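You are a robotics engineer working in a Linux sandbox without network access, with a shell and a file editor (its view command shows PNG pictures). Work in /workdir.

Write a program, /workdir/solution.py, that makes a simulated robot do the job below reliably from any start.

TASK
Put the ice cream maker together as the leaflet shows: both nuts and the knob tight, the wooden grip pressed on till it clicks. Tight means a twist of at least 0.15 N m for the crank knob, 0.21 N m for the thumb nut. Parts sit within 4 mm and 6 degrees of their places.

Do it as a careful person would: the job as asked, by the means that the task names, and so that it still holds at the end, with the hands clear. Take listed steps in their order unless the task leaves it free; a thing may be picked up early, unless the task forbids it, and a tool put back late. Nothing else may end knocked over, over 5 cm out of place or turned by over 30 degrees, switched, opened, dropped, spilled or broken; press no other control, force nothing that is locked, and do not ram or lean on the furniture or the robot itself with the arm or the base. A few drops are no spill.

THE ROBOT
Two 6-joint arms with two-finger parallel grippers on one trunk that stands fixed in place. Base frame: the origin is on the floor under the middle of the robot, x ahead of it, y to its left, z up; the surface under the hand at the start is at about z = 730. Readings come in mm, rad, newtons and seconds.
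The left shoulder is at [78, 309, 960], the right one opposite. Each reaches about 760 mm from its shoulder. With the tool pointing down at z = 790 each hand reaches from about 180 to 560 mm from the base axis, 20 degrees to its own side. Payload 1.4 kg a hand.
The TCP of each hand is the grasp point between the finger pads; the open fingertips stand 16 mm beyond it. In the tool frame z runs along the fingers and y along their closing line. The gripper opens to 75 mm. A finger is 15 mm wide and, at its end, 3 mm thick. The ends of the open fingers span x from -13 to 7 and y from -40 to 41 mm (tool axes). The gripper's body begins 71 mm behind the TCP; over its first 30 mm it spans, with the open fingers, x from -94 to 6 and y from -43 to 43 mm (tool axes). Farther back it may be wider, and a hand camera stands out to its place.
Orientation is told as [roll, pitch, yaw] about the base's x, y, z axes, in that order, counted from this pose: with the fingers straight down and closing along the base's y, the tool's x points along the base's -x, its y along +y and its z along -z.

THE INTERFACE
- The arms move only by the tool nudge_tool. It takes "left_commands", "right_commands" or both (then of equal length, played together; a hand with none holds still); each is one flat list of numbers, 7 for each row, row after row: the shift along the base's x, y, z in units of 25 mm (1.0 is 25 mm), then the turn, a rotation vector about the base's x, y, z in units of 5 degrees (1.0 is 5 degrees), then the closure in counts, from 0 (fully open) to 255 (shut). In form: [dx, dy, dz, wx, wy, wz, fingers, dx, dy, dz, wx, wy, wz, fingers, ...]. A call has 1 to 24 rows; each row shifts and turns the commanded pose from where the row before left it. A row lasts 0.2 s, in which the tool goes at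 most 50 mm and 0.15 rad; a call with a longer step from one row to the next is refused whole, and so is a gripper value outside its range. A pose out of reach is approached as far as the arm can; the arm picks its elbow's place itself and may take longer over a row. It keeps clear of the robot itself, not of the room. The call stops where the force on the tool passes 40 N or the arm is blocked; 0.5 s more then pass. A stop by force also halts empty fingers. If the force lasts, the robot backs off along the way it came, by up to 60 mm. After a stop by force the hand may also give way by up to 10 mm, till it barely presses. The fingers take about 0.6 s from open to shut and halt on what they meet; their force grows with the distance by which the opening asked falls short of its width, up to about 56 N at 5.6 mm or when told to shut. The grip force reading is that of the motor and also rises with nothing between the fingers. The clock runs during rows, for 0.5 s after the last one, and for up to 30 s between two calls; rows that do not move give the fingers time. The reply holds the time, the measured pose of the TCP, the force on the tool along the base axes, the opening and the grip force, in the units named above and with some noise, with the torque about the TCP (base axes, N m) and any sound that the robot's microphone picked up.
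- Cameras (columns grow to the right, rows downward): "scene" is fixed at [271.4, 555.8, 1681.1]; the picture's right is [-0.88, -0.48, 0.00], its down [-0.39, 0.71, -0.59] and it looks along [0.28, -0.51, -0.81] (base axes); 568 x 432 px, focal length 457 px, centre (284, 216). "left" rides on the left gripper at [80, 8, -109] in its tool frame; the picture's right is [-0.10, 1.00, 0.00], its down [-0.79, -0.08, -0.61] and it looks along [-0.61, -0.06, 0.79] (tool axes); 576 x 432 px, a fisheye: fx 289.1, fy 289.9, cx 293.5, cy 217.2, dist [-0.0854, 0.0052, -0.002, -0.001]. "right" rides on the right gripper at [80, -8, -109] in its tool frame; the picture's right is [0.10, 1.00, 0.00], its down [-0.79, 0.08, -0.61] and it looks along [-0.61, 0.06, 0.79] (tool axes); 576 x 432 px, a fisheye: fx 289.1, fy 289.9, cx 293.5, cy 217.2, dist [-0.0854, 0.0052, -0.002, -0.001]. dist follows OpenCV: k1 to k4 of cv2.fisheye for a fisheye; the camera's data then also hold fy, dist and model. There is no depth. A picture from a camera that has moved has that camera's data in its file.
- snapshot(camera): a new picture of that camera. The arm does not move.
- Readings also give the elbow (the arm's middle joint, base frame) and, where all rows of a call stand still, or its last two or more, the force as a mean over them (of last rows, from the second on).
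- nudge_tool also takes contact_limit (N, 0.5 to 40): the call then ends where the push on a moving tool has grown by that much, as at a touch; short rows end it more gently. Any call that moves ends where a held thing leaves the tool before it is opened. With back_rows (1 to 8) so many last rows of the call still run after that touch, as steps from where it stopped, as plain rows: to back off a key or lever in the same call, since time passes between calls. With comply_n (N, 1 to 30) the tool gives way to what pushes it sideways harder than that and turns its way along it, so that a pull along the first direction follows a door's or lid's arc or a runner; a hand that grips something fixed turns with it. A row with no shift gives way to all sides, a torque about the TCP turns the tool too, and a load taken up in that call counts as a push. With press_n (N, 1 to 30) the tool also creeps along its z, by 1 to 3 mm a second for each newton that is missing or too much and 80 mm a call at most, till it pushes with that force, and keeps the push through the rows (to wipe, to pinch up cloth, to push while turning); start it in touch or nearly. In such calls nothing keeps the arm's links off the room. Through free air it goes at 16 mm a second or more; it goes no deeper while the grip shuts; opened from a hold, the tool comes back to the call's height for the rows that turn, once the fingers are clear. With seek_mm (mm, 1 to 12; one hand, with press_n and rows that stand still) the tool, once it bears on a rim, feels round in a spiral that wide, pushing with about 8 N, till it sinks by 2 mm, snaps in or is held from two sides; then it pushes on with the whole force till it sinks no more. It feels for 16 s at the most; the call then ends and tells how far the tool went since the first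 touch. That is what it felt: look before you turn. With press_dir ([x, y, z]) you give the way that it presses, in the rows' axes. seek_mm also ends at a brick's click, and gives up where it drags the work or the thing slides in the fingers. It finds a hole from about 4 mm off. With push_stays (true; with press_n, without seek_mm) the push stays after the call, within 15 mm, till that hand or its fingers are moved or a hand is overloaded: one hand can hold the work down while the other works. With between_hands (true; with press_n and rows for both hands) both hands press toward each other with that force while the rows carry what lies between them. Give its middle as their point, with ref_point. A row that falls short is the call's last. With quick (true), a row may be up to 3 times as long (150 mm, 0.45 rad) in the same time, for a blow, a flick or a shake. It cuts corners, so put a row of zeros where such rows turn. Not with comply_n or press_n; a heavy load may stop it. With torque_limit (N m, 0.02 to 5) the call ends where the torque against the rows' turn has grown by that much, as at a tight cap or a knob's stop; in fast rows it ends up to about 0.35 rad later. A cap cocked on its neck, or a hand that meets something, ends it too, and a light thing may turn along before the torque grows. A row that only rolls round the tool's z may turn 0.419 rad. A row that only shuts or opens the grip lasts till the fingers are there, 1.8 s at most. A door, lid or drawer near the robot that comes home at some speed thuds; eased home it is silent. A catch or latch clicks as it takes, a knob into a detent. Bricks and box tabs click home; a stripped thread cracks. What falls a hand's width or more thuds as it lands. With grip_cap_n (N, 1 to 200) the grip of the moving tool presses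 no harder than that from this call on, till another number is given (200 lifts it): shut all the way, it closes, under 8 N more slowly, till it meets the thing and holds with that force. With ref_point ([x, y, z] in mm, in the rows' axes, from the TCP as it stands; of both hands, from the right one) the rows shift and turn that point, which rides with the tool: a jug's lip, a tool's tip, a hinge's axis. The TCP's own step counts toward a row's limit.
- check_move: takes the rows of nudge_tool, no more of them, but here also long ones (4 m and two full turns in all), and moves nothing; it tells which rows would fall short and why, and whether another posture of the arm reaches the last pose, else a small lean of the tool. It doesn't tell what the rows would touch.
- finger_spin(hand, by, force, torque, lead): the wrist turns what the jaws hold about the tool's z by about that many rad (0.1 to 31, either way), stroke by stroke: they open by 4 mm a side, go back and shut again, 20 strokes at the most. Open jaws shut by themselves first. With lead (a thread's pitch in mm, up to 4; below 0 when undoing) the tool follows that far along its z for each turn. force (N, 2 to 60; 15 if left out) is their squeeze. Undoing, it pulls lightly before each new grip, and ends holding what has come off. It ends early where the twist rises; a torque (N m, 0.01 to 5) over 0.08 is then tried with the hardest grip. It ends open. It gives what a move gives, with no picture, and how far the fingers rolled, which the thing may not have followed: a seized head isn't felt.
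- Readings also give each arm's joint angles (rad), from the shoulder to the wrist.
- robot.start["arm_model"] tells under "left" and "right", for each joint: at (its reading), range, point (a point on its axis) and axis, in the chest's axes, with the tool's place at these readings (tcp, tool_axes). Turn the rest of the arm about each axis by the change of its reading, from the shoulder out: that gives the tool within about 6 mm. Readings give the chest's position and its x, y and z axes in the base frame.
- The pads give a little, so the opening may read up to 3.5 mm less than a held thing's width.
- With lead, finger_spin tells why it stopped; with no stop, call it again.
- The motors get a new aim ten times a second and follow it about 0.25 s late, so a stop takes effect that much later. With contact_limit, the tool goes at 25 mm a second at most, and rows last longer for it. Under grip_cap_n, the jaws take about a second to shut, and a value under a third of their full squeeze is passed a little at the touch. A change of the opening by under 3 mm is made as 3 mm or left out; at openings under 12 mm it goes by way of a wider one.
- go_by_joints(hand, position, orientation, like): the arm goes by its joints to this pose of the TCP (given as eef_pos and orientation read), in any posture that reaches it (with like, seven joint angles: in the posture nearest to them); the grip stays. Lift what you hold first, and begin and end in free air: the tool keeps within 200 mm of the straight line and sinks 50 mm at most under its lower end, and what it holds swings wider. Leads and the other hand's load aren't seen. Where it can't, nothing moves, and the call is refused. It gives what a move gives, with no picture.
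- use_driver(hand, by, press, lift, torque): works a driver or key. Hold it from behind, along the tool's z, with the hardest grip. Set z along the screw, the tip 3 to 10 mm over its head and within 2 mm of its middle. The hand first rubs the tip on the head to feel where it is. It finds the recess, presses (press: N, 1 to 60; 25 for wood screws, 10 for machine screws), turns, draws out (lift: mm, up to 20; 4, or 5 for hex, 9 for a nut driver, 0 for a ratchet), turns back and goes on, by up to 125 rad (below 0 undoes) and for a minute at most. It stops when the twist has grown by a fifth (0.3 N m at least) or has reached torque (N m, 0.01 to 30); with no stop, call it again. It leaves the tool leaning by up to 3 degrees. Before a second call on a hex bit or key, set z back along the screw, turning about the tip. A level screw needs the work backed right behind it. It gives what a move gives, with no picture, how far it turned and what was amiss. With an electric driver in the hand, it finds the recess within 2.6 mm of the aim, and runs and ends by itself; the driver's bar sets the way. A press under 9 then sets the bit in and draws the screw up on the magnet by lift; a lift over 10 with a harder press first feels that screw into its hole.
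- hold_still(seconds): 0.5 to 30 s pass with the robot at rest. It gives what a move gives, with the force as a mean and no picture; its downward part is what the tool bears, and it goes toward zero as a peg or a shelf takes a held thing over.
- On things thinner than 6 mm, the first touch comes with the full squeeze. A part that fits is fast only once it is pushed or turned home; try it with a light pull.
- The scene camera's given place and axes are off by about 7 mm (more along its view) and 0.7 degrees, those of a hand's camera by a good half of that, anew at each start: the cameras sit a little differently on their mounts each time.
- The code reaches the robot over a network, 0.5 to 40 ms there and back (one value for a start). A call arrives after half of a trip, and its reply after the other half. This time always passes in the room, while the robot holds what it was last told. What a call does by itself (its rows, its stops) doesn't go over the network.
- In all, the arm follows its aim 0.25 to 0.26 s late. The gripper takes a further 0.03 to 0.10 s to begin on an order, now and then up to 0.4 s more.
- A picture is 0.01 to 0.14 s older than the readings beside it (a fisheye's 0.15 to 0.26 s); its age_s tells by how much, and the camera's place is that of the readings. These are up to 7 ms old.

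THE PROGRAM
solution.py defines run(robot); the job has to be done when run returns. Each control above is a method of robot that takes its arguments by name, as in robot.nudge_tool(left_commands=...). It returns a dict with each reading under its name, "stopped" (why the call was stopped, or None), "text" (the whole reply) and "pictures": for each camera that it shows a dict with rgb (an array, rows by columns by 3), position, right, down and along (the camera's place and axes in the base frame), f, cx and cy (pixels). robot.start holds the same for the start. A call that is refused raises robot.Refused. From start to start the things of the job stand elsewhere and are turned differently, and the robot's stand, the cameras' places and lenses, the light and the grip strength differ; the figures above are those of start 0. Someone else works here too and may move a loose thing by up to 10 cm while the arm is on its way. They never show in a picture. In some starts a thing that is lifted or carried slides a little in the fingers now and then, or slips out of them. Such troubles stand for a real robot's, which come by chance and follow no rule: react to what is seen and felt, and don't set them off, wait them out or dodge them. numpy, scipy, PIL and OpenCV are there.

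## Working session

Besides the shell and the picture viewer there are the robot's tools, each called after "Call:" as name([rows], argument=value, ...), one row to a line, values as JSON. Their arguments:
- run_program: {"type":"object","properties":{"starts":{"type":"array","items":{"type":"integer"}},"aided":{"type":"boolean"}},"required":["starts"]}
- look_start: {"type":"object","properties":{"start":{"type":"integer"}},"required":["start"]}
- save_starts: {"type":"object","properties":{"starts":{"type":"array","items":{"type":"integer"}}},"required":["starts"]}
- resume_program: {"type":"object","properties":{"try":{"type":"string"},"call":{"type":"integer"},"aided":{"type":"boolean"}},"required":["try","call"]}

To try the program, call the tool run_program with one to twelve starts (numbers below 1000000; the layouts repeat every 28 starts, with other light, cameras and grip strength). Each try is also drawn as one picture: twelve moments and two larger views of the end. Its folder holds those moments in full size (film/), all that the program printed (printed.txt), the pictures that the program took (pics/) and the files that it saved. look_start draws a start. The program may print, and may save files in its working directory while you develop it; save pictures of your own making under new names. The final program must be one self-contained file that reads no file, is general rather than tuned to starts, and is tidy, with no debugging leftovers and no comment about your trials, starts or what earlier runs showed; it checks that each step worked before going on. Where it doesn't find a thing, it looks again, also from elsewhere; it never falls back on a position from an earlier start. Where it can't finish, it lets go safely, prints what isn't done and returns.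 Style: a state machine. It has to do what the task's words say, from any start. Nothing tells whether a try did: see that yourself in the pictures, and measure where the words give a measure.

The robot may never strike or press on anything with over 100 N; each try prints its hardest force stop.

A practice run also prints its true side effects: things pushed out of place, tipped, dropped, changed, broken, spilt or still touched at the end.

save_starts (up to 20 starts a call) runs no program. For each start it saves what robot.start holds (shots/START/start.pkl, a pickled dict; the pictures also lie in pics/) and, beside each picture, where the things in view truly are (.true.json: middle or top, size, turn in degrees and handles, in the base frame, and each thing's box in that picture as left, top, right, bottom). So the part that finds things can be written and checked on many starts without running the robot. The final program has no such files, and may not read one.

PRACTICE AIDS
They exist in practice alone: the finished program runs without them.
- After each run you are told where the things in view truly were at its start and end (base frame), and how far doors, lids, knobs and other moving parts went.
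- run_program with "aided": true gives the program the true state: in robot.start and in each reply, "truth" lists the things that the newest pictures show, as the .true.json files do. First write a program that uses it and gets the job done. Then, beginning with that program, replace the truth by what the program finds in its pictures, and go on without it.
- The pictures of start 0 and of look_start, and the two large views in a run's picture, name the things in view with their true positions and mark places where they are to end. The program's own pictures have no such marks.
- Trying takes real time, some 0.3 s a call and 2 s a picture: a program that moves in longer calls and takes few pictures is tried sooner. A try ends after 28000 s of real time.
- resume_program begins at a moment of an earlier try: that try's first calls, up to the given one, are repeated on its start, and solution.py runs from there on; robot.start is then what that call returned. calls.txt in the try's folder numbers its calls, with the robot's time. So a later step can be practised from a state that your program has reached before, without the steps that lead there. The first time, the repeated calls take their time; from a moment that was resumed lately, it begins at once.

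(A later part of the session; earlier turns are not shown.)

```bash
cd /workdir && cat dev/src/60_arms.py dev/src/70_world.py dev/src/72_handling.py
```

```text
# -------------------------------------------------------------------- arms

ROW_SHIFT, ROW_TURN = 45.0, 0.14
STRAIGHT_ELBOW = np.arctan2(-FOREARM[0], FOREARM[2])
STIFFNESS = vec(80, 80, 80, 10, 10, 6.5) * 1000
FRICTION = vec(0.25, 0.8, 0.5, 0.55, 0.5, 0.3) * DEG
WRIST_DRAG = 0.05


class Arm:
    """One arm. Poses and joints are true ones; aim and motors are the motors' angles."""

    def __init__(self, rig, name, side):
        self.rig, self.name, self.side = rig, name, side
        self.offsets, self.mount = np.zeros(6), nominal_mount(side)
        self.closure, self.held_width, self.trim = 0, 0.0, np.zeros(6)
        self.take_readings()
        self.aim = self.motors

    def take_readings(self):
        """Takes the joint readings, made finer with the reading of the tool's pose."""
        q, position, angles, self.opening, self.force, self.torque = (
            np.array(self.rig.readings[f"{self.name}_{key}"], float) for key in
            ("joint angles", "eef_pos", "orientation", "gripper_width", "ft_force", "torque"))
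        q, self.opening = np.delete(q, 2), float(self.opening)
        T = pose(position, Rotation.from_euler("xyz", angles).as_matrix() @ FINGERS_DOWN)
        weights = vec(5, 5, 5, 1000, 1000, 1000)
        J = weights[:, None] * jacobian(self.side, q, position)
        miss = weights * np.concatenate(difference(T, forward(self.side, q)))
        self.motors = q + np.linalg.solve(J.T @ J + 1e6 * np.eye(6), J.T @ miss)

    @property
    def joints(self):
        q = self.motors + self.offsets
        return q + sag(self.side, q, self.motors - self.aim)

    @property
    def pose(self):
        return self.pose_at(self.joints)

    def pose_at(self, q):
        return self.rig.stand @ forward(self.side, q)

    def leeway(self, q):
        """How far these angles are from the joints' ends and from a straight elbow."""
        motors = q - self.offsets
        return min(*motors - JOINT_LOW, *JOINT_HIGH - motors, motors[2] - STRAIGHT_ELBOW - 10 * DEG)

    def angles_for(self, T, leeway=0.0):
        """The joint angles for this pose of the tool, or None if it is out of reach."""
        q = inverse_kinematics(self.side, inverse(self.rig.stand) @ T)
        return q if q is not None and self.leeway(q) >= leeway else None

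    def within_reach(self, T):
        """The tool's pose, leaning outward a little if the arm cannot reach it otherwise."""
        axis = unit(np.cross(T[:3, 3] - arm_base(self.side), UP))
        leaning = (moved(T, turn=axis * lean * DEG) for lean in range(0, 13, 2))
        return next((other for other in leaning if self.angles_for(other, 3 * DEG) is not None), T)

    def motors_for(self, goal):
        """The motors' angles for true joint angles or for a pose of the tool."""
        q = goal if goal.ndim == 1 else self.angles_for(goal)
        if q is None:
            raise Setback(f"a pose is out of the {self.name} arm's reach")
        return q - self.offsets - sag(self.side, q)

    def rows(self, aims):
        poses = [forward(self.side, q) for q in (self.aim, *aims)]
        steps = [difference(b, a) for a, b in zip(poses, poses[1:])]
        return [float(v) for shift, turn in steps for v in (*shift / 25, *turn / (5 * DEG), self.closure)]

    def send(self, aims, **options):
        """Takes the motors through these angles, one in each row. Returns whether a torque limit stopped them."""
        for start in range(0, len(aims), 24):
            batch = np.clip(aims[start:start + 24], JOINT_LOW + 0.005, JOINT_HIGH - 0.005)
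            stopped = self.rig.call("nudge_tool", **{f"{self.name}_commands": self.rows(batch)}, **options)
            short = "out of reach" in self.rig.readings["text"]
            self.aim = self.motors if stopped or short else batch[-1]
            if stopped and "torque_limit" in options and "torque" in stopped:
                return True
            if stopped or short:
                raise Setback(f"the {self.name} arm did not get through ({stopped or 'out of reach'})")
        return False

    def paced(self, aims, speed):
        """Rows along a line through these angles that start and end gently."""
        aims = np.array([self.aim, *aims])
        aims = np.vstack([aims[:1], *[np.linspace(a, b, 5)[1:] for a, b in zip(aims, aims[1:])]])
        poses = [forward(self.side, q) for q in aims]
        steps = [difference(b, a) for a, b in zip(poses, poses[1:])]
        spans = np.cumsum([0] + [max(length(s) / ROW_SHIFT, length(t) / ROW_TURN, 1e-6) for s, t in steps])
        count = int(spans[-1] / speed) + 3
        paces = np.minimum(np.minimum(np.arange(1, count + 1), np.arange(count, 0, -1)), 2.5)
        at = np.cumsum(paces) / paces.sum() * spans[-1]
        return list(np.column_stack([np.interp(at, spans, column) for column in aims.T]))

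    def swing(self, *path, speed=1.0):
        """Goes by the joints through these true angles."""
        self.send(self.paced([self.motors_for(q) + self.trim for q in path], speed))

    def aims_along(self, *poses):
        """Aims along straight lines of the tool, each ahead of its joint by the friction."""
        start = self.pose
        path, slack = [self.motors], self.motors - self.motors_for(self.joints)
        for a, b in zip((start, *poses), poses):
            shift, turn = difference(b, a)
            count = int(max(length(shift) / 8, length(turn) / 0.05)) + 1
            path += [self.motors_for(between(a, b, k / count)) + slack for k in range(1, count + 1)]
        path = np.array(path)
        ahead = np.tanh((path[1:] - path[np.maximum(np.arange(len(path) - 1) - 1, 0)]) / (0.15 * DEG))
        return path[1:] + self.trim + FRICTION * ahead

    def glide(self, *poses, speed=0.25, lead=0.0):
        """Takes the tool along straight lines through these poses."""
        self.send(self.paced(self.aims_along(*poses) + lead, speed))

    def push(self, force):
        """Adds this force to what the tool bears on."""
        self.send(self.paced([self.aim + self.give(force)], 0.25))

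    def relax(self):
        """Stops pushing."""
        self.trim = np.zeros(6)
        self.send(self.paced([self.motors], 0.25))

    def settle(self, T, within, tries=4, speed=0.25):
        """Takes the tool to this pose through free air, and corrects till it is this near."""
        for _ in range(tries):
            self.glide(T, speed=speed)
            self.trim = np.clip(self.trim + 0.5 * (self.angles_for(T, -1) - self.joints), -4 * DEG, 4 * DEG)
            shift, turn = difference(T, self.pose)
            if length(shift * (1, 1, 0.6)) < within and length(turn) < within * 0.7 * DEG:
                return

    def give(self, force=(0, 0, 0), torque=(0, 0, 0), at=None):
        """How far the aim has to lead the motors for this force and torque (N mm) at a point."""
        point = apply(inverse(self.rig.stand), self.pose[:3, 3] if at is None else at)
        return jacobian(self.side, self.joints, point).T @ np.r_[force, torque] / STIFFNESS

    def ask_width(self, width):
        """The fingers go to this width with the next rows."""
        self.closure = float(np.clip(255 * (1 - width / 75), 0, 255))

    def grip(self, width, force=200.0):
        """Opens to this width, or shuts with this force."""
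        self.ask_width(width)
        self.send([self.aim] * 2, grip_cap_n=force)

    def look(self):
        self.rig.call("hold_still", seconds=0.5)
        shot = self.rig.robot.snapshot(camera=self.name)["pictures"][self.name]
        return Picture(shot["rgb"], Lens(shot), self.side, self.joints, self.opening,
                       self.pose, self.pose @ self.mount)


class Rig:
    """The robot with its newest readings. Its stand levels the base frame with the table."""

    def __init__(self, robot):
        self.robot, self.readings, self.stand, self.heard = robot, robot.start, pose(), ""
        self.arms = [Arm(self, "left", 1), Arm(self, "right", -1)]

    def other(self, arm):
        return self.arms[arm is self.arms[0]]

    def call(self, control, **arguments):
        try:
            self.readings = getattr(self.robot, control)(**arguments)
        except self.robot.Refused as refusal:
            raise Setback(f"{control} was refused: {refusal}") from None
        for arm in self.arms:
            arm.take_readings()
        self.heard += str(self.readings.get("heard", ""))
        return self.readings["stopped"]

    def has_heard_click(self):
        return "click" in self.heard or "snap" in self.heard


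# ------------------------------------------------------------------- world

@dataclass(eq=False)
class Part:
    """A part and its pose in the frame of its carrier: a hand, another part or none."""
    shape: Shape
    local: np.ndarray
    carrier: object = None
    fitted: bool = False
    lost: bool = False

    @property
    def pose(self):
        return self.local if self.carrier is None else self.carrier.pose @ self.local

    def put(self, T, carrier):
        self.carrier = carrier
        self.local = T if carrier is None else inverse(carrier.pose) @ T

    @property
    def skin(self):
        return apply(self.pose, self.shape.mesh.skin(4))


def balls(points, radius):
    return np.column_stack([points, np.full(len(points), radius)])


@lru_cache(None)
def hand_balls(opening):
    """The hand, its camera and its wrist as balls in the tool frame."""
    return np.vstack([balls(fingers(opening).skin(6), 4), balls(PALM.skin(14), 10),
                      [(80, 0, -112, 30), (45, 0, -110, 25), (15, 0, -100, 25), (-44, 0, -166, 48)]])


def arm_balls(arm, q, on_hand):
    """The arm at these angles as balls, with those that its hand bears."""
    T, points, _ = chain(arm.side, q)
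    links = np.vstack([np.linspace(points[2], points[3], 5), points[3:5].mean(0)])
    links = apply(arm.rig.stand, np.vstack([apply(T, on_hand[:, :3]), links]))
    return np.column_stack([links, np.r_[on_hand[:, 3], [48] * 6]])


SHELL = unit(np.array([way for way in itertools.product((-1.0, 0, 1), repeat=3) if any(way)]))


def skin_of(body):
    """Points on the surface of these balls."""
    big = body[body[:, 3] > 10]
    return np.vstack([body[:, :3], (big[:, None, :3] + big[:, None, 3:] * SHELL).reshape(-1, 3)])


def arm_skin(arm, q):
    upper_arm = balls(apply(arm.rig.stand, np.linspace(*chain(arm.side, q)[1][1:3], 5)), 48)
    return skin_of(np.vstack([upper_arm, arm_balls(arm, q, hand_balls(round(arm.opening)))]))


class Space:
    """The room that one arm has to move in, with its fingers and its load."""

    def __init__(self, arm, points, opening, load=None):
        self.arm, self.tree = arm, cKDTree(points, balanced_tree=False)
        self.on_hand = hand_balls(round(opening))
        if load is not None:
            self.on_hand = np.vstack([self.on_hand, balls(apply(load.local, load.shape.mesh.skin(9)), 4)])

    def clearance(self, q):
        """The gap to the nearest thing. Fingers and load may come down to the table."""
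        body = arm_balls(self.arm, q, self.on_hand)
        gaps = body[:, 2] - TABLE
        gaps[(body[:, 3] < 5) & (gaps > 2)] += 20
        gaps = np.minimum(gaps, body_gaps(apply(inverse(self.arm.rig.stand), body[:, :3])))
        for chosen, reach in ((body[:, 3] <= 10, 42), (body[:, 3] > 10, 80)):
            distances = self.tree.query(body[chosen, :3], distance_upper_bound=reach)[0]
            gaps[chosen] = np.minimum(gaps[chosen], distances)
        return min((gaps - body[:, 3]).min(), 32)

    def station(self, choices):
        """Of these rows of tool poses, the one that suits the arm best: its cost and its index."""
        ranked, best = [], (np.inf, None)
        for index, poses in enumerate(choices):
            angles = list(itertools.takewhile(lambda q: q is not None, (
                self.arm.angles_for(T, 2 * DEG) for T in poses)))
            if len(angles) == len(poses):
                tight = max(0, 1 - min(map(self.arm.leeway, angles)) / (14 * DEG))
                ranked.append((2 * tight ** 2 + 0.2 * angles[0][5] ** 2, index, angles))
        for cost, index, angles in sorted(ranked):
            if cost >= best[0]:
                break
            gap = min(map(self.clearance, angles))
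            if gap > 0:
                best = min(best, (cost + 3 * max(0, 1 - gap / 15) ** 2, index))
        return best

    def lowest(self, q):
        return apply(self.arm.pose_at(q), self.on_hand[:, :3])[:, 2].min()

    def vias(self, start, goal, count=160):
        """Joint angles strewn above and around the direct way."""
        arm, chance = self.arm, np.random.default_rng(0)
        low, high = sorted(arm.pose_at(q)[2, 3] for q in (start, goal))
        for size in np.linspace(0, 1, count) ** 1.5:
            T = arm.pose_at(start + np.clip(chance.uniform(-0.5, 1.5), 0, 1) * (goal - start))
            shift = chance.normal(0, 130 * size, 3)
            shift[2] = chance.uniform(low, max(high + 60, TABLE + 400)) - T[2, 3]
            via = arm.angles_for(arm.within_reach(moved(T, shift)))
            if via is not None:
                yield via

    def path(self, goal, dread):
        """The joint angles that lead to the goal at the least cost, clear of everything.

        The cost is the way's length, weighted by the function dread of the tool's place.
        The gap to other things may be narrow at the two ends only.
        """
        ends, vias = [self.arm.joints, goal], list(self.vias(self.arm.joints, goal))
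        places, gaps = np.array([self.arm.pose_at(q)[:3, 3] for q in ends]), vec(*map(self.clearance, ends))
        floor = min(TABLE + 40, *[self.lowest(q) - 3 for q in ends])

        def is_free(q):
            needed = min(margin, *gaps - 3 + margin / 120 * length(places - self.arm.pose_at(q)[:3, 3]))
            return self.clearance(q) >= needed and self.lowest(q) > floor

        @lru_cache(None)
        def is_open(a, b, margin):
            count = int(spans[a, b] / 20) + 1
            shares = (np.random.default_rng(0).permutation(count) + 0.5) / count
            return all(is_free(nodes[a] + share * (nodes[b] - nodes[a])) for share in shares)

        for margin in (24, 15, 7):
            nodes = np.array([*ends, *filter(is_free, vias)])
            spans = abs(nodes[:, None] - nodes) @ vec(500, 500, 450, 280, 200, 130)
            points = np.array([self.arm.pose_at(q)[:3, 3] for q in nodes])
            costs = (80 + spans) * sum(dread(points[:, None] * share + points * (1 - share)) for share in (0.2, 0.5, 0.8))
            for _ in range(1500):
                before, route = dijkstra(costs, indices=1, return_predecessors=True)[1], [0]
                while route[-1] > 1 or route == [0]:
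                    route.append(before[route[-1]])
                if route[-1] < 0:
                    break
                shut = next((leg for leg in zip(route, route[1:]) if not is_open(*sorted(leg), margin)), None)
                if shut is None:
                    return nodes[route[1:]]
                costs[shut] = costs[shut[::-1]] = np.inf
        raise Setback(f"the {self.arm.name} arm finds no free way")


class World:
    """What is known of the table, the parts and the other things in the room."""

    def __init__(self, rig):
        self.rig, self.parts = rig, []
        self.table, self.clutter = None, np.zeros((0, 3))

    def part(self, shape):
        return next(part for part in self.parts if part.shape is shape)

    def load_of(self, arm):
        return next((part for part in self.parts if part.carrier is arm), None)

    def scenery(self, *but):
        return [(part.shape.mesh, part.pose) for part in self.parts if part not in but and not part.lost]

    def loose(self):
        return [part for part in self.parts if part.carrier is None and part.shape is not TUB]

    def assembly(self):
        return [part for part in self.parts if part.carrier is self.part(TUB) or part.shape is TUB]

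    def without(self, parts):
        """The world as it would be without these parts."""
        world, parts = copy(self), list(parts)
        world.parts = [part for part in self.parts if part not in parts]
        return world

    def obstacles(self, *but):
        points = [part.skin for part in self.parts if part not in but]
        return np.vstack([*points, skin_of(balls(self.clutter, 35))])

    def space(self, arm, opening, but=(), more=()):
        """The room for this arm and its load among the things, and among more points."""
        load = self.load_of(arm)
        return Space(arm, np.vstack([self.obstacles(load, *but), *more]), opening, None if load in but else load)

    def on_table(self, points):
        """How far these points lie within the table's edge."""
        inside = TABLE_TOP.mesh.vertices.max(0) - abs(apply(inverse(self.table), points))
        return inside[..., :2].min(-1)

    def peril(self, points):
        """How bad it would be to lose a thing at these points: worse from high up and near the table's edge."""
        return 1 + (points[..., 2] - TABLE) / 40 * np.interp(self.on_table(points), (0, 200), (3, 1))

    def level(self, plane, pictures):
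        """Changes the base frame so that this pose's plane becomes the table top."""
        change = upright((*plane[:2, 3], TABLE), yaw_of(plane)) @ inverse(plane)
        self.rig.stand = change @ self.rig.stand
        self.table, self.clutter = change @ self.table, apply(change, self.clutter)
        for picture in pictures:
            picture.tool, picture.camera = change @ picture.tool, change @ picture.camera
        for part in self.parts:
            part.local = change @ part.local

    def find_table(self, pictures):
        _, T = next(Overview(pictures, [], (-150, -900), (1400, 1100), 8).candidates(TABLE_TOP, 1))
        result = fit(TABLE_TOP.mesh, T, spread(6, 6, 1, 0.7), pictures)
        if result.support < 0.25:
            raise Setback("the table is not found")
        self.table = result.pose
        self.level(self.table, pictures)

    def find_parts(self, pictures):
        """Checks that the things on the table are where they were, and seeks the lost ones."""
        for part in self.parts:
            if part.carrier is None and not part.lost:
                scenery = self.scenery(part)
                views = views_of(part.shape, part.pose, pictures, scenery, 6)
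                part.lost = len(views) > 2 and fit(part.shape.mesh, part.pose, spread(3, 2, 0.3, 3), views, scenery).support < 0.25
        corners = apply(self.table, TABLE_TOP.mesh.vertices)[:, :2]
        overview = Overview(pictures, self.scenery(), np.maximum(corners.min(0), (100, -750)),
                            np.minimum(corners.max(0), (950, 850)))
        for part in self.parts:
            taken = [T[:3, 3] for _, T in self.scenery()]
            result = part.lost and overview.find(part.shape, self.scenery(), spread(2.5, 2.5, 0.3, 4), taken)
            if result:
                part.put(result.pose, None)
                part.lost = False

    def level_on_parts(self, pictures):
        """Takes the plane that the parts stand on for the table top."""
        found = [part for part in self.parts if not part.lost]
        feet = np.array([(part.pose @ inverse(part.shape.rest))[:3, 3] for part in found])
        middle = feet.mean(0)
        level, height = (feet - middle)[:, :2], (feet - middle)[:, 2]
        slope = np.linalg.solve(level.T @ level + 200 ** 2 * np.eye(2), level.T @ height)
        self.level(pose(middle, rot((slope[1], -slope[0], 0))), pictures)
        over = self.clutter[(self.clutter[:, 2] > TABLE + 15) & (length(self.clutter - middle) < 1200)]
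        self.clutter = over[cKDTree(np.vstack([part.skin for part in found])).query(over)[0] > 25]


# ---------------------------------------------------------------- handling

FINGERTIP = FINGER_SECTIONS[0][0]


@dataclass(eq=False)
class Grasp:
    """A pose of the tool in a part's frame, and the part's width there."""
    tool: np.ndarray
    width: float
    cost: float

    @property
    def opening(self):
        return min(self.width + 28, 75)


def pinch(point, depth, yaw, lean):
    """The tool's pose with its fingertips this far past the point."""
    return pose(point, tool_axes(yaw * DEG, lean * DEG)) @ pose((0, 0, depth - FINGERTIP))


def pinches(width, point, depth, leans, yaws=(0,), frame=pose(), cost=0.0):
    """Grasps at a point with each of these leans and yaws, the first ones at the least cost."""
    return [Grasp(frame @ pinch(point, depth - abs(lean) / 20, yaw, lean), width,
                  cost + rank / len(leans) + abs(wrap(yaw, 180)) / 100)
            for rank, lean in enumerate(leans) for yaw in yaws]


def turns(T, period):
    """The pose after each turn about its z by this period, or by small steps if that is 0."""
    return [T @ pose(rotation=rot_z(angle)) for angle in np.arange(0, 6.28, period or 15 * DEG)]


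@dataclass(eq=False)
class Handling:
    """How a shape is taken, and where it goes.

    The grasps hold after each turn by grasp_period too; the spare ones only serve to
    move the part on the table. The seat is a place in the host's frame, and the part
    fits there after each turn by seat_period. It goes down to it by travel, from as far
    aside as catch and as far askew as spin. A light push leaves it at stop over the seat,
    give or take slack. A threaded part is then screwed on till it bears the twist, in N m.
    """
    grasps: list
    grasp_period: float
    force: float
    host: Shape
    seat: tuple
    seat_period: float
    travel: float
    catch: float
    spin: float = 0.0
    stop: float = 0.0
    slack: float = 4.0
    twist: float = 0.0
    lift: float = 45.0
    spares: tuple = ()


HANDLING = {
    CAN: Handling(
        [grasp for y in (49, -49) for grasp in pinches(3, (0, y, 131), 9, (20, 30, 10, 45, 0, 60))],
        0, force=60, host=TUB, seat=(0, 0, 12), seat_period=0, travel=140, catch=3),
    DASHER: Handling(
        pinches(13.6, (0, 0, 178), 12, (30, 20, 45, 60, 75)),
        0, force=50, host=CAN, seat=(0, 0, 4), seat_period=0, travel=141, catch=2, slack=2.5, lift=70),
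    LID: Handling(
        pinches(32, (0, 0, 21), 7, (20, 30, 10, 40, 0)),
        0, force=50, host=CAN, seat=(0, 0, 137), seat_period=0, travel=91, catch=1.4),
    FRAME: Handling(
        pinches(35.8, (0, 0, 18), 7, (20, 10, 30, 0, 40), (0, 18, -18, 36, -36)),
        np.pi, force=55, host=TUB, seat=(0, 0, 181), seat_period=np.pi, travel=59, catch=1.4, spin=0.6 * DEG),
    NUT: Handling(
        pinches(27.7, (0, 0, 9.5), 6, (0, 10, 20, 30, 40)),
        0, force=35, host=TUB, seat=(STUD_X, 0, 190.4), seat_period=0, travel=10.6, catch=1.3,
        stop=8.2, slack=1.2, twist=0.21),
    BUSHING: Handling(
        pinches(30, (0, 0, 6), 4, (10, 20, 0, 30, 40)),
        0, force=35, host=DASHER, seat=(0, 0, 192.7), seat_period=0, travel=31.3, catch=1),
    CRANK: Handling(
        pinches(22.9, (0, 0, 7), 5, (10, 20, 0, 30, 40), (0, 180)),
        2 * np.pi, force=50, host=DASHER, seat=(0, 0, 202.4), seat_period=np.pi / 2, travel=21.6, catch=1.3,
        spin=6 * DEG, lift=55, spares=pinches(7.8, (CRANK_PIN_X, 0, 24), 9, (20, 40), range(0, 360, 30), cost=2)),
    KNOB: Handling(
        pinches(23.6, (0, 0, 8.5), 6.5, (0, 10, 20, 30, 40)),
        0, force=35, host=DASHER, seat=(0, 0, 213.4), seat_period=0, travel=10.6, catch=1.2,
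        stop=8.2, slack=1.2, twist=0.15),
    GRIP: Handling(
        pinches(22, (-2, 0, 12), 8, (0, -10, 10, 25, 40), (0, 180), inverse(GRIP.rest)),
        2 * np.pi, force=45, host=CRANK, seat=(CRANK_PIN_X, 0, 8.7), seat_period=0, travel=26.8, catch=1.8,
        stop=2, slack=6, spares=pinches(52, (0, 0, 11), 8, (20, 30, 40), (90, -90), inverse(GRIP.rest), cost=2)),
}
TUB_GRASPS = [Grasp(turned @ pose((0, 87.7, 149.3), rot_x(-3.8 * DEG)) @ pinch((0, 0, 0), 20 + lean / 6, yaw, lean),
                    11.6, lean / 40)
              for lean in (0, 15, 30, 45, 60) for yaw in (0, 180) for turned in turns(pose(), 20 * DEG)]
PITCH, PIN_DEPTH = 1.25, 10
DROOP = pose((-0.9, 0, 2.5), rot_y(10 * DEG))
PIN_GRASPS = [pinch((0, 0, 0), PIN_DEPTH, 180 + yaw, lean) for yaw in range(-60, 61, 10) for lean in (90, 82)]
HEAD_PUSHES = [[turned @ pinch((0, 0, 52), 0, 0, lean) for turned in turns(pose(), 0)] for lean in (0, 10, 20, 30)]
```

```bash
cd /workdir && cat dev/src/75_plans.py dev/src/78_seeing.py dev/src/90_job.py
```

```text
# ------------------------------------------------------------------- plans

@dataclass
class Transfer:
    """An arm takes a part with the tool at pick, and lets go of it with the tool at drop."""
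    part: Part
    arm: Arm
    grasp: Grasp
    pick: np.ndarray
    drop: np.ndarray
    seats: bool = False

    def __post_init__(self):
        self.end = self.drop @ inverse(self.pick) @ self.part.pose


@dataclass
class Site:
    """A pose of the tub at which the arm can screw on the nuts and the knob."""
    arm: Arm
    pose: np.ndarray
    reached: bool = False


def seats_of(world, part, site):
    """The places where the part belongs. The crank is to point at the hand that will hold it."""
    handling = HANDLING[part.shape]
    host = world.part(handling.host).pose
    if part.shape is NUT:
        seats = [levelled(turned @ pose(handling.seat)) for turned in turns(host, np.pi)]
        others = [other for other in world.assembly() if other.shape is NUT and other is not part]
        return [seat for seat in seats if all(apart(seat, other.pose) > 50 for other in others)]
    seat = levelled(host @ pose(handling.seat))
    if part.shape is CRANK:
        wanted = bearing(arm_base(-site.arm.side) - seat[:3, 3])
        return [upright(seat[:3, 3], wanted + wrap(yaw_of(seat) - wanted, handling.seat_period))]
    return [seat]


def table_stations(arm, handling, tool):
    return [raised(tool, handling.lift), raised(tool, 4)]


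def seat_stations(arm, handling, tool):
    low = raised(tool, handling.stop + 1)
    poses = [raised(tool, handling.travel + 4), raised(low, 3), arm.within_reach(raised(tool, handling.travel + 25))]
    if handling.twist:
        poses += [spun(low, low[:3, 3], -angle * DEG) for angle in (45, 90, 135)]
    return poses


def holds(world, part, poses, stations, among, narrower=0):
    """For each (arm, grasp) that suits the part in one of these poses: the cost and the tool's pose."""
    handling, found = HANDLING[part.shape], {}
    space = lru_cache(None)(lambda arm, opening: world.space(arm, opening, but=[part]))
    for arm, grasp in among:
        tools = [T @ grasp.tool for T in poses]
        tools = [tool for tool in tools if arm.angles_for(tool) is not None]
        if tools:
            cost, index = space(arm, grasp.opening - narrower).station([stations(arm, handling, tool) for tool in tools])
            if index is not None:
                found[arm, grasp] = cost + grasp.cost, tools[index]
    return found


def picks_at(world, part, T, among=None):
    handling = HANDLING[part.shape]
    among = itertools.product(world.rig.arms, [*handling.grasps, *handling.spares]) if among is None else among
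    return holds(world, part, turns(T, handling.grasp_period), table_stations, among)


def seating_holds(part, site, arms):
    handling = HANDLING[part.shape]
    return [(site.arm, handling.grasps[0])] if handling.twist else list(itertools.product(arms, handling.grasps))


def seatings(world, part, site):
    """The holds with which the part can be set in its place."""
    period = 2 * np.pi if part.shape is CRANK else HANDLING[part.shape].seat_period
    poses = [turned for seat in seats_of(world, part, site) for turned in turns(seat, period)]
    return holds(world, part, poses, seat_stations, seating_holds(part, site, world.rig.arms), narrower=16)


def cheapest(part, picks, drops, seats=False):
    key = min((key for key in picks if key in drops), key=lambda key: picks[key][0] + drops[key][0], default=None)
    return key and Transfer(part, *key, picks[key][1], drops[key][1], seats)


def intrudes(points, zone, margin=28):
    """Whether a thing with these points comes near the zone."""
    return np.isfinite(zone.query(points, distance_upper_bound=margin)[0]).any(-1)


APRON = Mesh(lathe((145, 0), (145, 10)))


def tubs_way(world, site):
    """The zone that the tub passes on its way to the site, with room for the hands there."""
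    way = [between(world.part(TUB).pose, site.pose, share) for share in np.linspace(0, 1, 12)]
    return cKDTree(np.vstack([apply(site.pose, APRON.skin(20)), *[apply(T, TUB.mesh.skin(20)) for T in way]]))


def free_spots(world, part, zone, arms):
    """Poses of the part on free table outside the zone and within these arms' reach, the handiest first."""
    shape, handling = part.shape, HANDLING[part.shape]
    yaws = np.arange(0, handling.grasp_period - 0.01, 30 * DEG) if handling.grasp_period else [yaw_of(part.pose)]
    spots = np.array([lying(shape, upright((x, y, 0), yaw))
                      for x in range(140, 680, 20) for y in range(-760, 761, 20) for yaw in yaws])
    radii = np.array([length(spots[:, :2, 3] - arm_base(arm.side)[:2]) for arm in arms]).min(0)
    keep = (radii > 200) & (radii < 680) & (world.on_table(spots[:, :3, 3]) > 35)
    spots, radii = spots[keep], radii[keep]
    skin = shape.mesh.skin(12)
    points = skin[::len(skin) // 60 + 1] @ spots[:, :3, :3].transpose(0, 2, 1) + spots[:, None, :3, 3]
    gaps = cKDTree(world.obstacles(part)[::3, :2]).query(points[..., :2], distance_upper_bound=70)[0].min(1)
    edges = world.on_table(points).min(1)
    costs = (length(spots[:, :2, 3] - part.pose[:2, 3]) / 300 + np.maximum(radii - 400, 0) / 80
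             + np.maximum(70 - gaps, 0) / 20 + np.maximum(70 - edges, 0) / 40)
    keep = (gaps > 28) & (edges > 20) & ~intrudes(points, zone, 50)
    return spots[keep][costs[keep].argsort()]


def plan_moving(world, part, zone, picks, wanted):
    """The transfer by one of the picks to a free spot outside the zone, and a wanted pick from there."""
    period = HANDLING[part.shape].grasp_period or 45 * DEG

    def reaching(keys, spot):
        return [(arm, grasp) for arm, grasp in keys
                if any(arm.angles_for(turned @ grasp.tool, 2 * DEG) is not None for turned in turns(spot, period))]

    spots = free_spots(world, part, zone, {arm for arm, _ in wanted}) if picks and wanted else []
    tried = (spot for spot in spots[:4000] if reaching(wanted, spot) and reaching(picks, spot))
    for spot in itertools.islice(tried, 150):
        drops = picks_at(world, part, spot, picks)
        onward = drops and picks_at(world, part, spot, wanted)
        if onward:
            return [cheapest(part, picks, drops), cheapest(part, onward, onward)]
    return None


def plan_putting_down(world, part):
    """The transfer of a held part to a free spot nearby."""
    hold = part.carrier, Grasp(inverse(part.local), part.carrier.opening, 0)
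    for spot in free_spots(world, part, cKDTree(world.part(TUB).skin), hold[:1])[:300]:
        for _, drop in picks_at(world, part, spot, [hold]).values():
            return Transfer(part, *hold, part.carrier.pose, drop)
    return None


def first_step(world, site, part, plan, zone, patience=2):
    """The first transfer of the plan for a part, or one that takes a hindering part out of its way."""
    transfers = plan(world)
    if transfers or not patience:
        return transfers and transfers[0]
    transfers = plan(world.without(other for other in world.loose() if other is not part))
    if not transfers:
        return None
    needed = [skin_of(arm_balls(step.arm, step.arm.angles_for(tool), hand_balls(round(step.grasp.opening))))
              for step in transfers for tool in (step.pick, step.drop)]
    needed = cKDTree(np.vstack([*needed, apply(transfers[0].end, part.shape.mesh.skin(12))]))
    hindering = [other for other in world.loose() if other is not part and intrudes(other.skin, needed)]
    return plan_clearing(world, site, hindering, cKDTree(np.vstack([zone.data, needed.data])), patience - 1)


def plan_clearing(world, site, parts, zone, patience=2):
    """A transfer towards taking these parts out of the zone, best to where they can be fitted from."""
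    def plan(world):
        picks = picks_at(world, part, part.pose)
        arms = world.rig.arms if part.shape in (CRANK, GRIP) else [site.arm]
        return (plan_moving(world, part, zone, picks, seating_holds(part, site, arms))
                or plan_moving(world, part, zone, picks, picks))

    for depth, part in itertools.product(range(patience + 1), parts):
        transfer = first_step(world, site, part, plan, zone, depth)
        if transfer:
            return transfer
    return None


def plan_fitting(world, site, part):
    """The next transfer towards fitting the part."""
    def plan(world):
        picks, drops = picks_at(world, part, part.pose), seatings(world, part, site)
        direct = cheapest(part, picks, drops, seats=True)
        return [direct] if direct else plan_moving(world, part, zone, picks, drops)

    zone = cKDTree(world.part(TUB).skin)
    return first_step(world, site, part, plan, zone)


def is_workable(world, site, leeway):
    """Whether the site's arm can turn the nuts and the knob there, and the other can reach the crank."""
    arm, centre = site.arm, site.pose[:3, 3]
    for x, height in ((0, 256), (STUD_X, 220), (-STUD_X, 220)):
        point = apply(site.pose, (x, 0, height))
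        outward = bearing(point - arm_base(arm.side))
        if any(arm.angles_for(pose(point, tool_axes(outward + roll * DEG)), leeway) is None for roll in (-50, 0, 50)):
            return False
    across = bearing(centre - arm_base(-arm.side))
    holder = pose(centre + 240 * UP - 45 * heading(across), tool_axes(across, np.pi / 2))
    return world.rig.other(arm).angles_for(holder, 5 * DEG + leeway) is not None


def site_as_it_stands(world):
    """The tub's present place as a site, or None if it will not do."""
    sites = [Site(arm, world.part(TUB).pose, reached=True) for arm in world.rig.arms]
    return next((site for site in sites
                 if is_workable(world, site, 1.5 * DEG) and world.on_table(site.pose[:3, 3]) > 55), None)


def choose_site(world):
    """The place for the tub that takes the least clearing, dragging and handing over."""
    tub, best = world.part(TUB).pose, (np.inf, None)
    skins = [part.skin[::5] for part in world.loose()]
    for arm, radius, angle in itertools.product(world.rig.arms, range(270, 350, 10), np.arange(-60, 61, 4) * DEG):
        centre = arm_base(arm.side) * (1, 1, 0) + TABLE * UP + radius * heading(angle)
        turn = wrap(angle + np.pi / 2 - yaw_of(tub), np.pi)
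        site = Site(arm, upright(centre, yaw_of(tub) + turn))
        if world.on_table(centre) < 78 or not is_workable(world, site, 5 * DEG):
            continue
        way = tubs_way(world, site)
        cost = (sum(intrudes(skin, way) for skin in skins) + 5 * intrudes(world.clutter, way)
                + apart(tub, site.pose) / 120 + max(0, 110 - world.on_table(centre)) / 40
                + apart(site.pose, pose(arm_base(-arm.side))) / 100)
        best = min(best, (cost, site), key=lambda choice: choice[0])
    if best[1] is None:
        raise Setback("no place is found for the tub")
    return best[1]


def plan_drag(world, site):
    """The hold on the tub's wall that takes it farthest towards the site, in a list."""
    tub, best = world.part(TUB), (-np.inf, None)
    way = [between(tub.pose, site.pose, share) for share in np.linspace(0, 1, 9)]
    for arm in world.rig.arms:
        at_tub = world.space(arm, TUB_GRASPS[0].opening)
        on_way = world.space(arm, TUB_GRASPS[0].width, but=world.assembly())
        for grasp in TUB_GRASPS:
            pick = tub.pose @ grasp.tool
            angles = list(itertools.takewhile(lambda q: q is not None, (
                arm.angles_for(T @ grasp.tool, 4 * DEG) for T in way)))
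            leading = unit((pick - tub.pose)[:2, 3]) @ unit((site.pose - tub.pose)[:2, 3])
            bonus = 1.5 * leading - grasp.cost
            if len(angles) < 3 or len(angles) + bonus <= best[0]:
                continue
            count = len(list(itertools.takewhile(lambda q: on_way.clearance(q) > 20, angles)))
            merit = count + bonus - at_tub.station([[raised(pick, 50), pick]])[0] / 2
            if count >= 3 and merit > best[0]:
                best = merit, [Transfer(tub, arm, grasp, pick, way[count - 1] @ grasp.tool)]
    return best[1]


def plan_bringing_tub(world, site):
    """The next transfer towards having the tub at the site."""
    zone = tubs_way(world, site)
    in_the_way = [part for part in world.loose() if intrudes(part.skin, zone)]
    if in_the_way:
        return plan_clearing(world, site, in_the_way, zone)
    return first_step(world, site, world.part(TUB), lambda world: plan_drag(world, site), zone)


# ------------------------------------------------------------------ seeing

def sighting(mesh, prior, doubt, picture, scenery, guesses=()):
    """The mesh's pose in the picture, or None if it is not there.

    If it fits poorly, it is sought farther off and at the guesses, pairs of a pose and its doubt.
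    """
    result = fit(mesh, prior, doubt, [picture], scenery)
    if result.support < 0.55:
        others = [fit(mesh, *guess, [picture], scenery) for guess in ((prior, 9 * doubt), *guesses)]
        best = max(others, key=lambda other: other.support * (other.count > result.count / 2))
        result = best if best.support > result.support + 0.08 else result
    return result.pose if result.support > 0.33 and result.count > 15 else None


def see(world, part, picture, doubt, guesses=()):
    """Corrects the part's pose by the picture. Returns whether that shows it."""
    T = sighting(part.shape.mesh, part.pose, doubt, picture, world.scenery(part), guesses)
    if T is not None:
        part.put(T, part.carrier)
    return T is not None


def see_loose(world, part, picture):
    """Corrects the pose of a part that stands on the table, or lies askew on other things."""
    stands = part.skin[:, 2].min() < TABLE + 8
    if stands:
        part.put(levelled(part.pose @ inverse(part.shape.rest)) @ part.shape.rest, None)
    if not see(world, part, picture, spread(3, 2, 0.3 if stands else 3, 3 if part.shape.period else 0)):
        part.lost = True
        raise Setback(f"the {part.shape.name} is not where it was")


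def see_in_hand(world, part, picture, size):
    """Sees how the part sits in the fingers, even if it has slid. Returns whether it is there."""
    pads = part.carrier.pose @ pose((0, 0, 8))
    slid = [raised(part.pose, -slide) for slide in np.arange(0, min(part.skin[:, 2].max() - pads[2, 3] + 6, 60), 8)]
    return see(world, part, picture, play(part.pose, pads, size * vec(1.2, 0.6, 1.2), size * vec(1, 1.5, 1)),
               [(T, play(T, pads, vec(3, 1, 3), vec(1, 6, 1))) for T in slid])


def see_assembly(world, picture, size=1.0, spin=0.5):
    """Corrects the pose of the tub with all that is in it."""
    tub, parts = world.part(TUB), [part for part in world.assembly() if part.fitted or part.shape is TUB]
    mesh = Mesh(*[placed(inverse(tub.pose) @ part.pose, solid) for part in parts for solid in part.shape.mesh.solids])
    top = levelled(tub.pose @ pose(180 * UP))
    prior = top @ pose(-180 * UP)
    doubt = play(prior, top, size * vec(2.5, 2.5, 2), vec(0.4, 0.4, spin))
    T = sighting(mesh, prior, doubt, picture, world.scenery(*parts))
    if T is None:
        tub.lost = True
        raise Setback("the tub is not where it was")
    tub.put(T, None)


def see_on_tub(world, part, picture, size=1.0):
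    """Corrects the pose of a part of the assembly. Returns whether the picture shows it."""
    droop = 4 if part.shape is CRANK and not world.part(KNOB).fitted else 1
    turns = vec(1, droop, 3 if part.shape.period else 0)
    return see(world, part, picture, play(part.pose, part.pose, size * vec(1, 1, 1.5), turns))


def see_seat(world, part, picture, size):
    """Corrects the poses of what the part is to sit on. The dasher and the crank have some play."""
    see_assembly(world, picture, size)
    if part.shape in (LID, FRAME, BUSHING, CRANK):
        see(world, world.part(DASHER), picture, spread(0.3, 0.3, 0.7 if part.shape is LID else 0.15, 3))
    if part.shape is GRIP:
        see_on_tub(world, world.part(CRANK), picture, 0.5)


# --------------------------------------------------------------------- job

ORDER = [CAN, DASHER, LID, FRAME, NUT, NUT, BUSHING, CRANK, KNOB, GRIP]
PATIENCE = 6


class State(Enum):
    SURVEY = auto()
    SEARCH = auto()
    PLAN = auto()
    DRAG = auto()
    FETCH = auto()
    PUT_DOWN = auto()
    INSERT = auto()
    SCREW = auto()
    PRESS = auto()
    CHECK = auto()
    RECOVER = auto()
    FINISH = auto()
    END = auto()


class Job:
    """The state machine. Each state is the method of its name, which returns the next state."""

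    def __init__(self, robot):
        self.rig = Rig(robot)
        self.world = World(self.rig)
        self.site = self.transfer = self.part = None
        self.setbacks = 0

    def run(self, state=State.SURVEY):
        while state is not State.END:
            try:
                state = getattr(self, state.name.lower())()
            except Setback as setback:
                print(f"Setback: {setback}.")
                self.setbacks += 1
                state = State.RECOVER if self.setbacks < PATIENCE else State.FINISH

    def survey(self):
        world = self.world
        pictures = sweep(world)
        corrections, world.clutter = calibrate(pictures)
        for arm in self.rig.arms:
            arm.offsets, arm.mount = corrections[arm.side]
        world.find_table(pictures)
        world.parts = [Part(shape, lying(shape, world.table), lost=True) for shape in (TUB, *ORDER)]
        world.find_parts(pictures)
        world.level_on_parts(pictures)
        return State.PLAN

    def search(self):
        self.world.find_parts(sweep(self.world))
        for part in self.world.parts:
            if part.lost:
                raise Setback(f"the {part.shape.name} is not found")
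        return State.PLAN

    def plan(self):
        world = self.world
        waiting = [part for part in world.parts if part.shape is not TUB and not part.fitted]
        if not waiting:
            return State.FINISH
        held = next(filter(None, map(world.load_of, self.rig.arms)), None)
        if held:
            return self.begin(plan_putting_down(world, held), State.PUT_DOWN)
        if any(part.lost for part in world.parts):
            return State.SEARCH
        tub = world.part(TUB)
        if self.site is None or not self.site.reached or apart(self.site.pose, tub.pose) > 15:
            self.site = site_as_it_stands(world) or (self.site if self.site and not self.site.reached else choose_site(world))
        if not self.site.reached:
            transfer = plan_bringing_tub(world, self.site)
            return self.begin(transfer, State.DRAG if transfer and transfer.part is tub else State.FETCH)
        for self.part in waiting:
            if self.part.carrier is tub:
                return self.fastening()
        shape = min((part.shape for part in waiting), key=ORDER.index)
        transfers = (plan_fitting(world, self.site, part) for part in waiting if part.shape is shape)
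        return self.begin(max(filter(None, transfers), key=lambda transfer: transfer.seats, default=None), State.FETCH)

    def begin(self, transfer, state):
        if transfer is None:
            raise Setback("no way is found to go on")
        self.transfer, self.part = transfer, transfer.part
        park(self.world, self.rig.other(transfer.arm))
        return state

    def fastening(self):
        """The state that follows once the part is set on the assembly."""
        return State.SCREW if HANDLING[self.part.shape].twist else State.PRESS if self.part.shape is GRIP else State.CHECK

    def drag(self):
        drag(self.world, self.transfer)
        return State.PLAN

    def fetch(self):
        take(self.world, self.transfer)
        return State.INSERT if self.transfer.seats else State.PUT_DOWN

    def put_down(self):
        put_down(self.world, self.part, self.transfer.end)
        return State.PLAN

    def insert(self):
        world, site, part, arm, end = self.world, self.site, self.part, self.transfer.arm, self.transfer.end
        handling, self.rig.heard = HANDLING[part.shape], ""
        if handling.twist:
            screwing = Screwing(world, site, part, end)
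            end = upright(end[:3, 3], yaw_of(screwing.at(screwing.first - 5 * DEG) @ part.local))
        travel(world, arm, raised(end @ inverse(part.local), handling.travel + 25))
        insert(world, site, part, end, *[screwing.start] if handling.twist else [])
        rest = way_to_seat(world, site, part, part.pose)(handling.stop)
        part.put(rest @ DROOP if part.shape is CRANK else rest, world.part(TUB))
        let_go(arm, 50 if part.shape is CAN else max(40, TABLE + 255 + FINGERTIP - arm.pose[2, 3]))
        return self.fastening()

    def screw(self):
        world, part = self.world, self.part
        screwing = Screwing(world, self.site, part, part.pose)
        screwing.approach()
        screwing.run_down()
        part.put(upright(screwing.seat()), part.carrier)
        let_go(screwing.arm, 45)
        if part.shape is KNOB:
            free_crank(world, screwing.other)
        return State.CHECK

    def press(self):
        press_grip(self.world, self.part)
        return State.CHECK

    def check(self):
        world, part, seen = self.world, self.part, False
        for picture in views(world, raised(part.pose, part.shape.level)[:3, 3]):
            see_assembly(world, picture)
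            if see_on_tub(world, part, picture):
                seen = True
                if is_in_place(world, self.site, part, picture.eye):
                    part.fitted, self.setbacks = True, 0
                    return State.PLAN
        part.put(part.pose, None)
        part.lost = not seen
        raise Setback(f"the {part.shape.name} is not seen in its place")

    def recover(self):
        for arm in self.rig.arms:
            withdraw(self.world, arm)
        return State.SURVEY if self.world.table is None else State.PLAN

    def finish(self):
        """Lets go of everything, takes the hands away, and tells what is not done."""
        world = self.world
        for arm in self.rig.arms:
            with suppress(Setback):
                withdraw(world, arm)
            with suppress(Setback):
                transfer = world.load_of(arm) and plan_putting_down(world, world.load_of(arm))
                if transfer:
                    put_down(world, transfer.part, transfer.end)
        for arm in self.rig.arms:
            with suppress(Setback):
                park(world, arm)
        undone = ORDER[sum(part.fitted for part in world.parts):]
        if undone:
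            print("Not done:", ", ".join(shape.name for shape in undone))
        return State.END


def run(robot):
    Job(robot).run()
```

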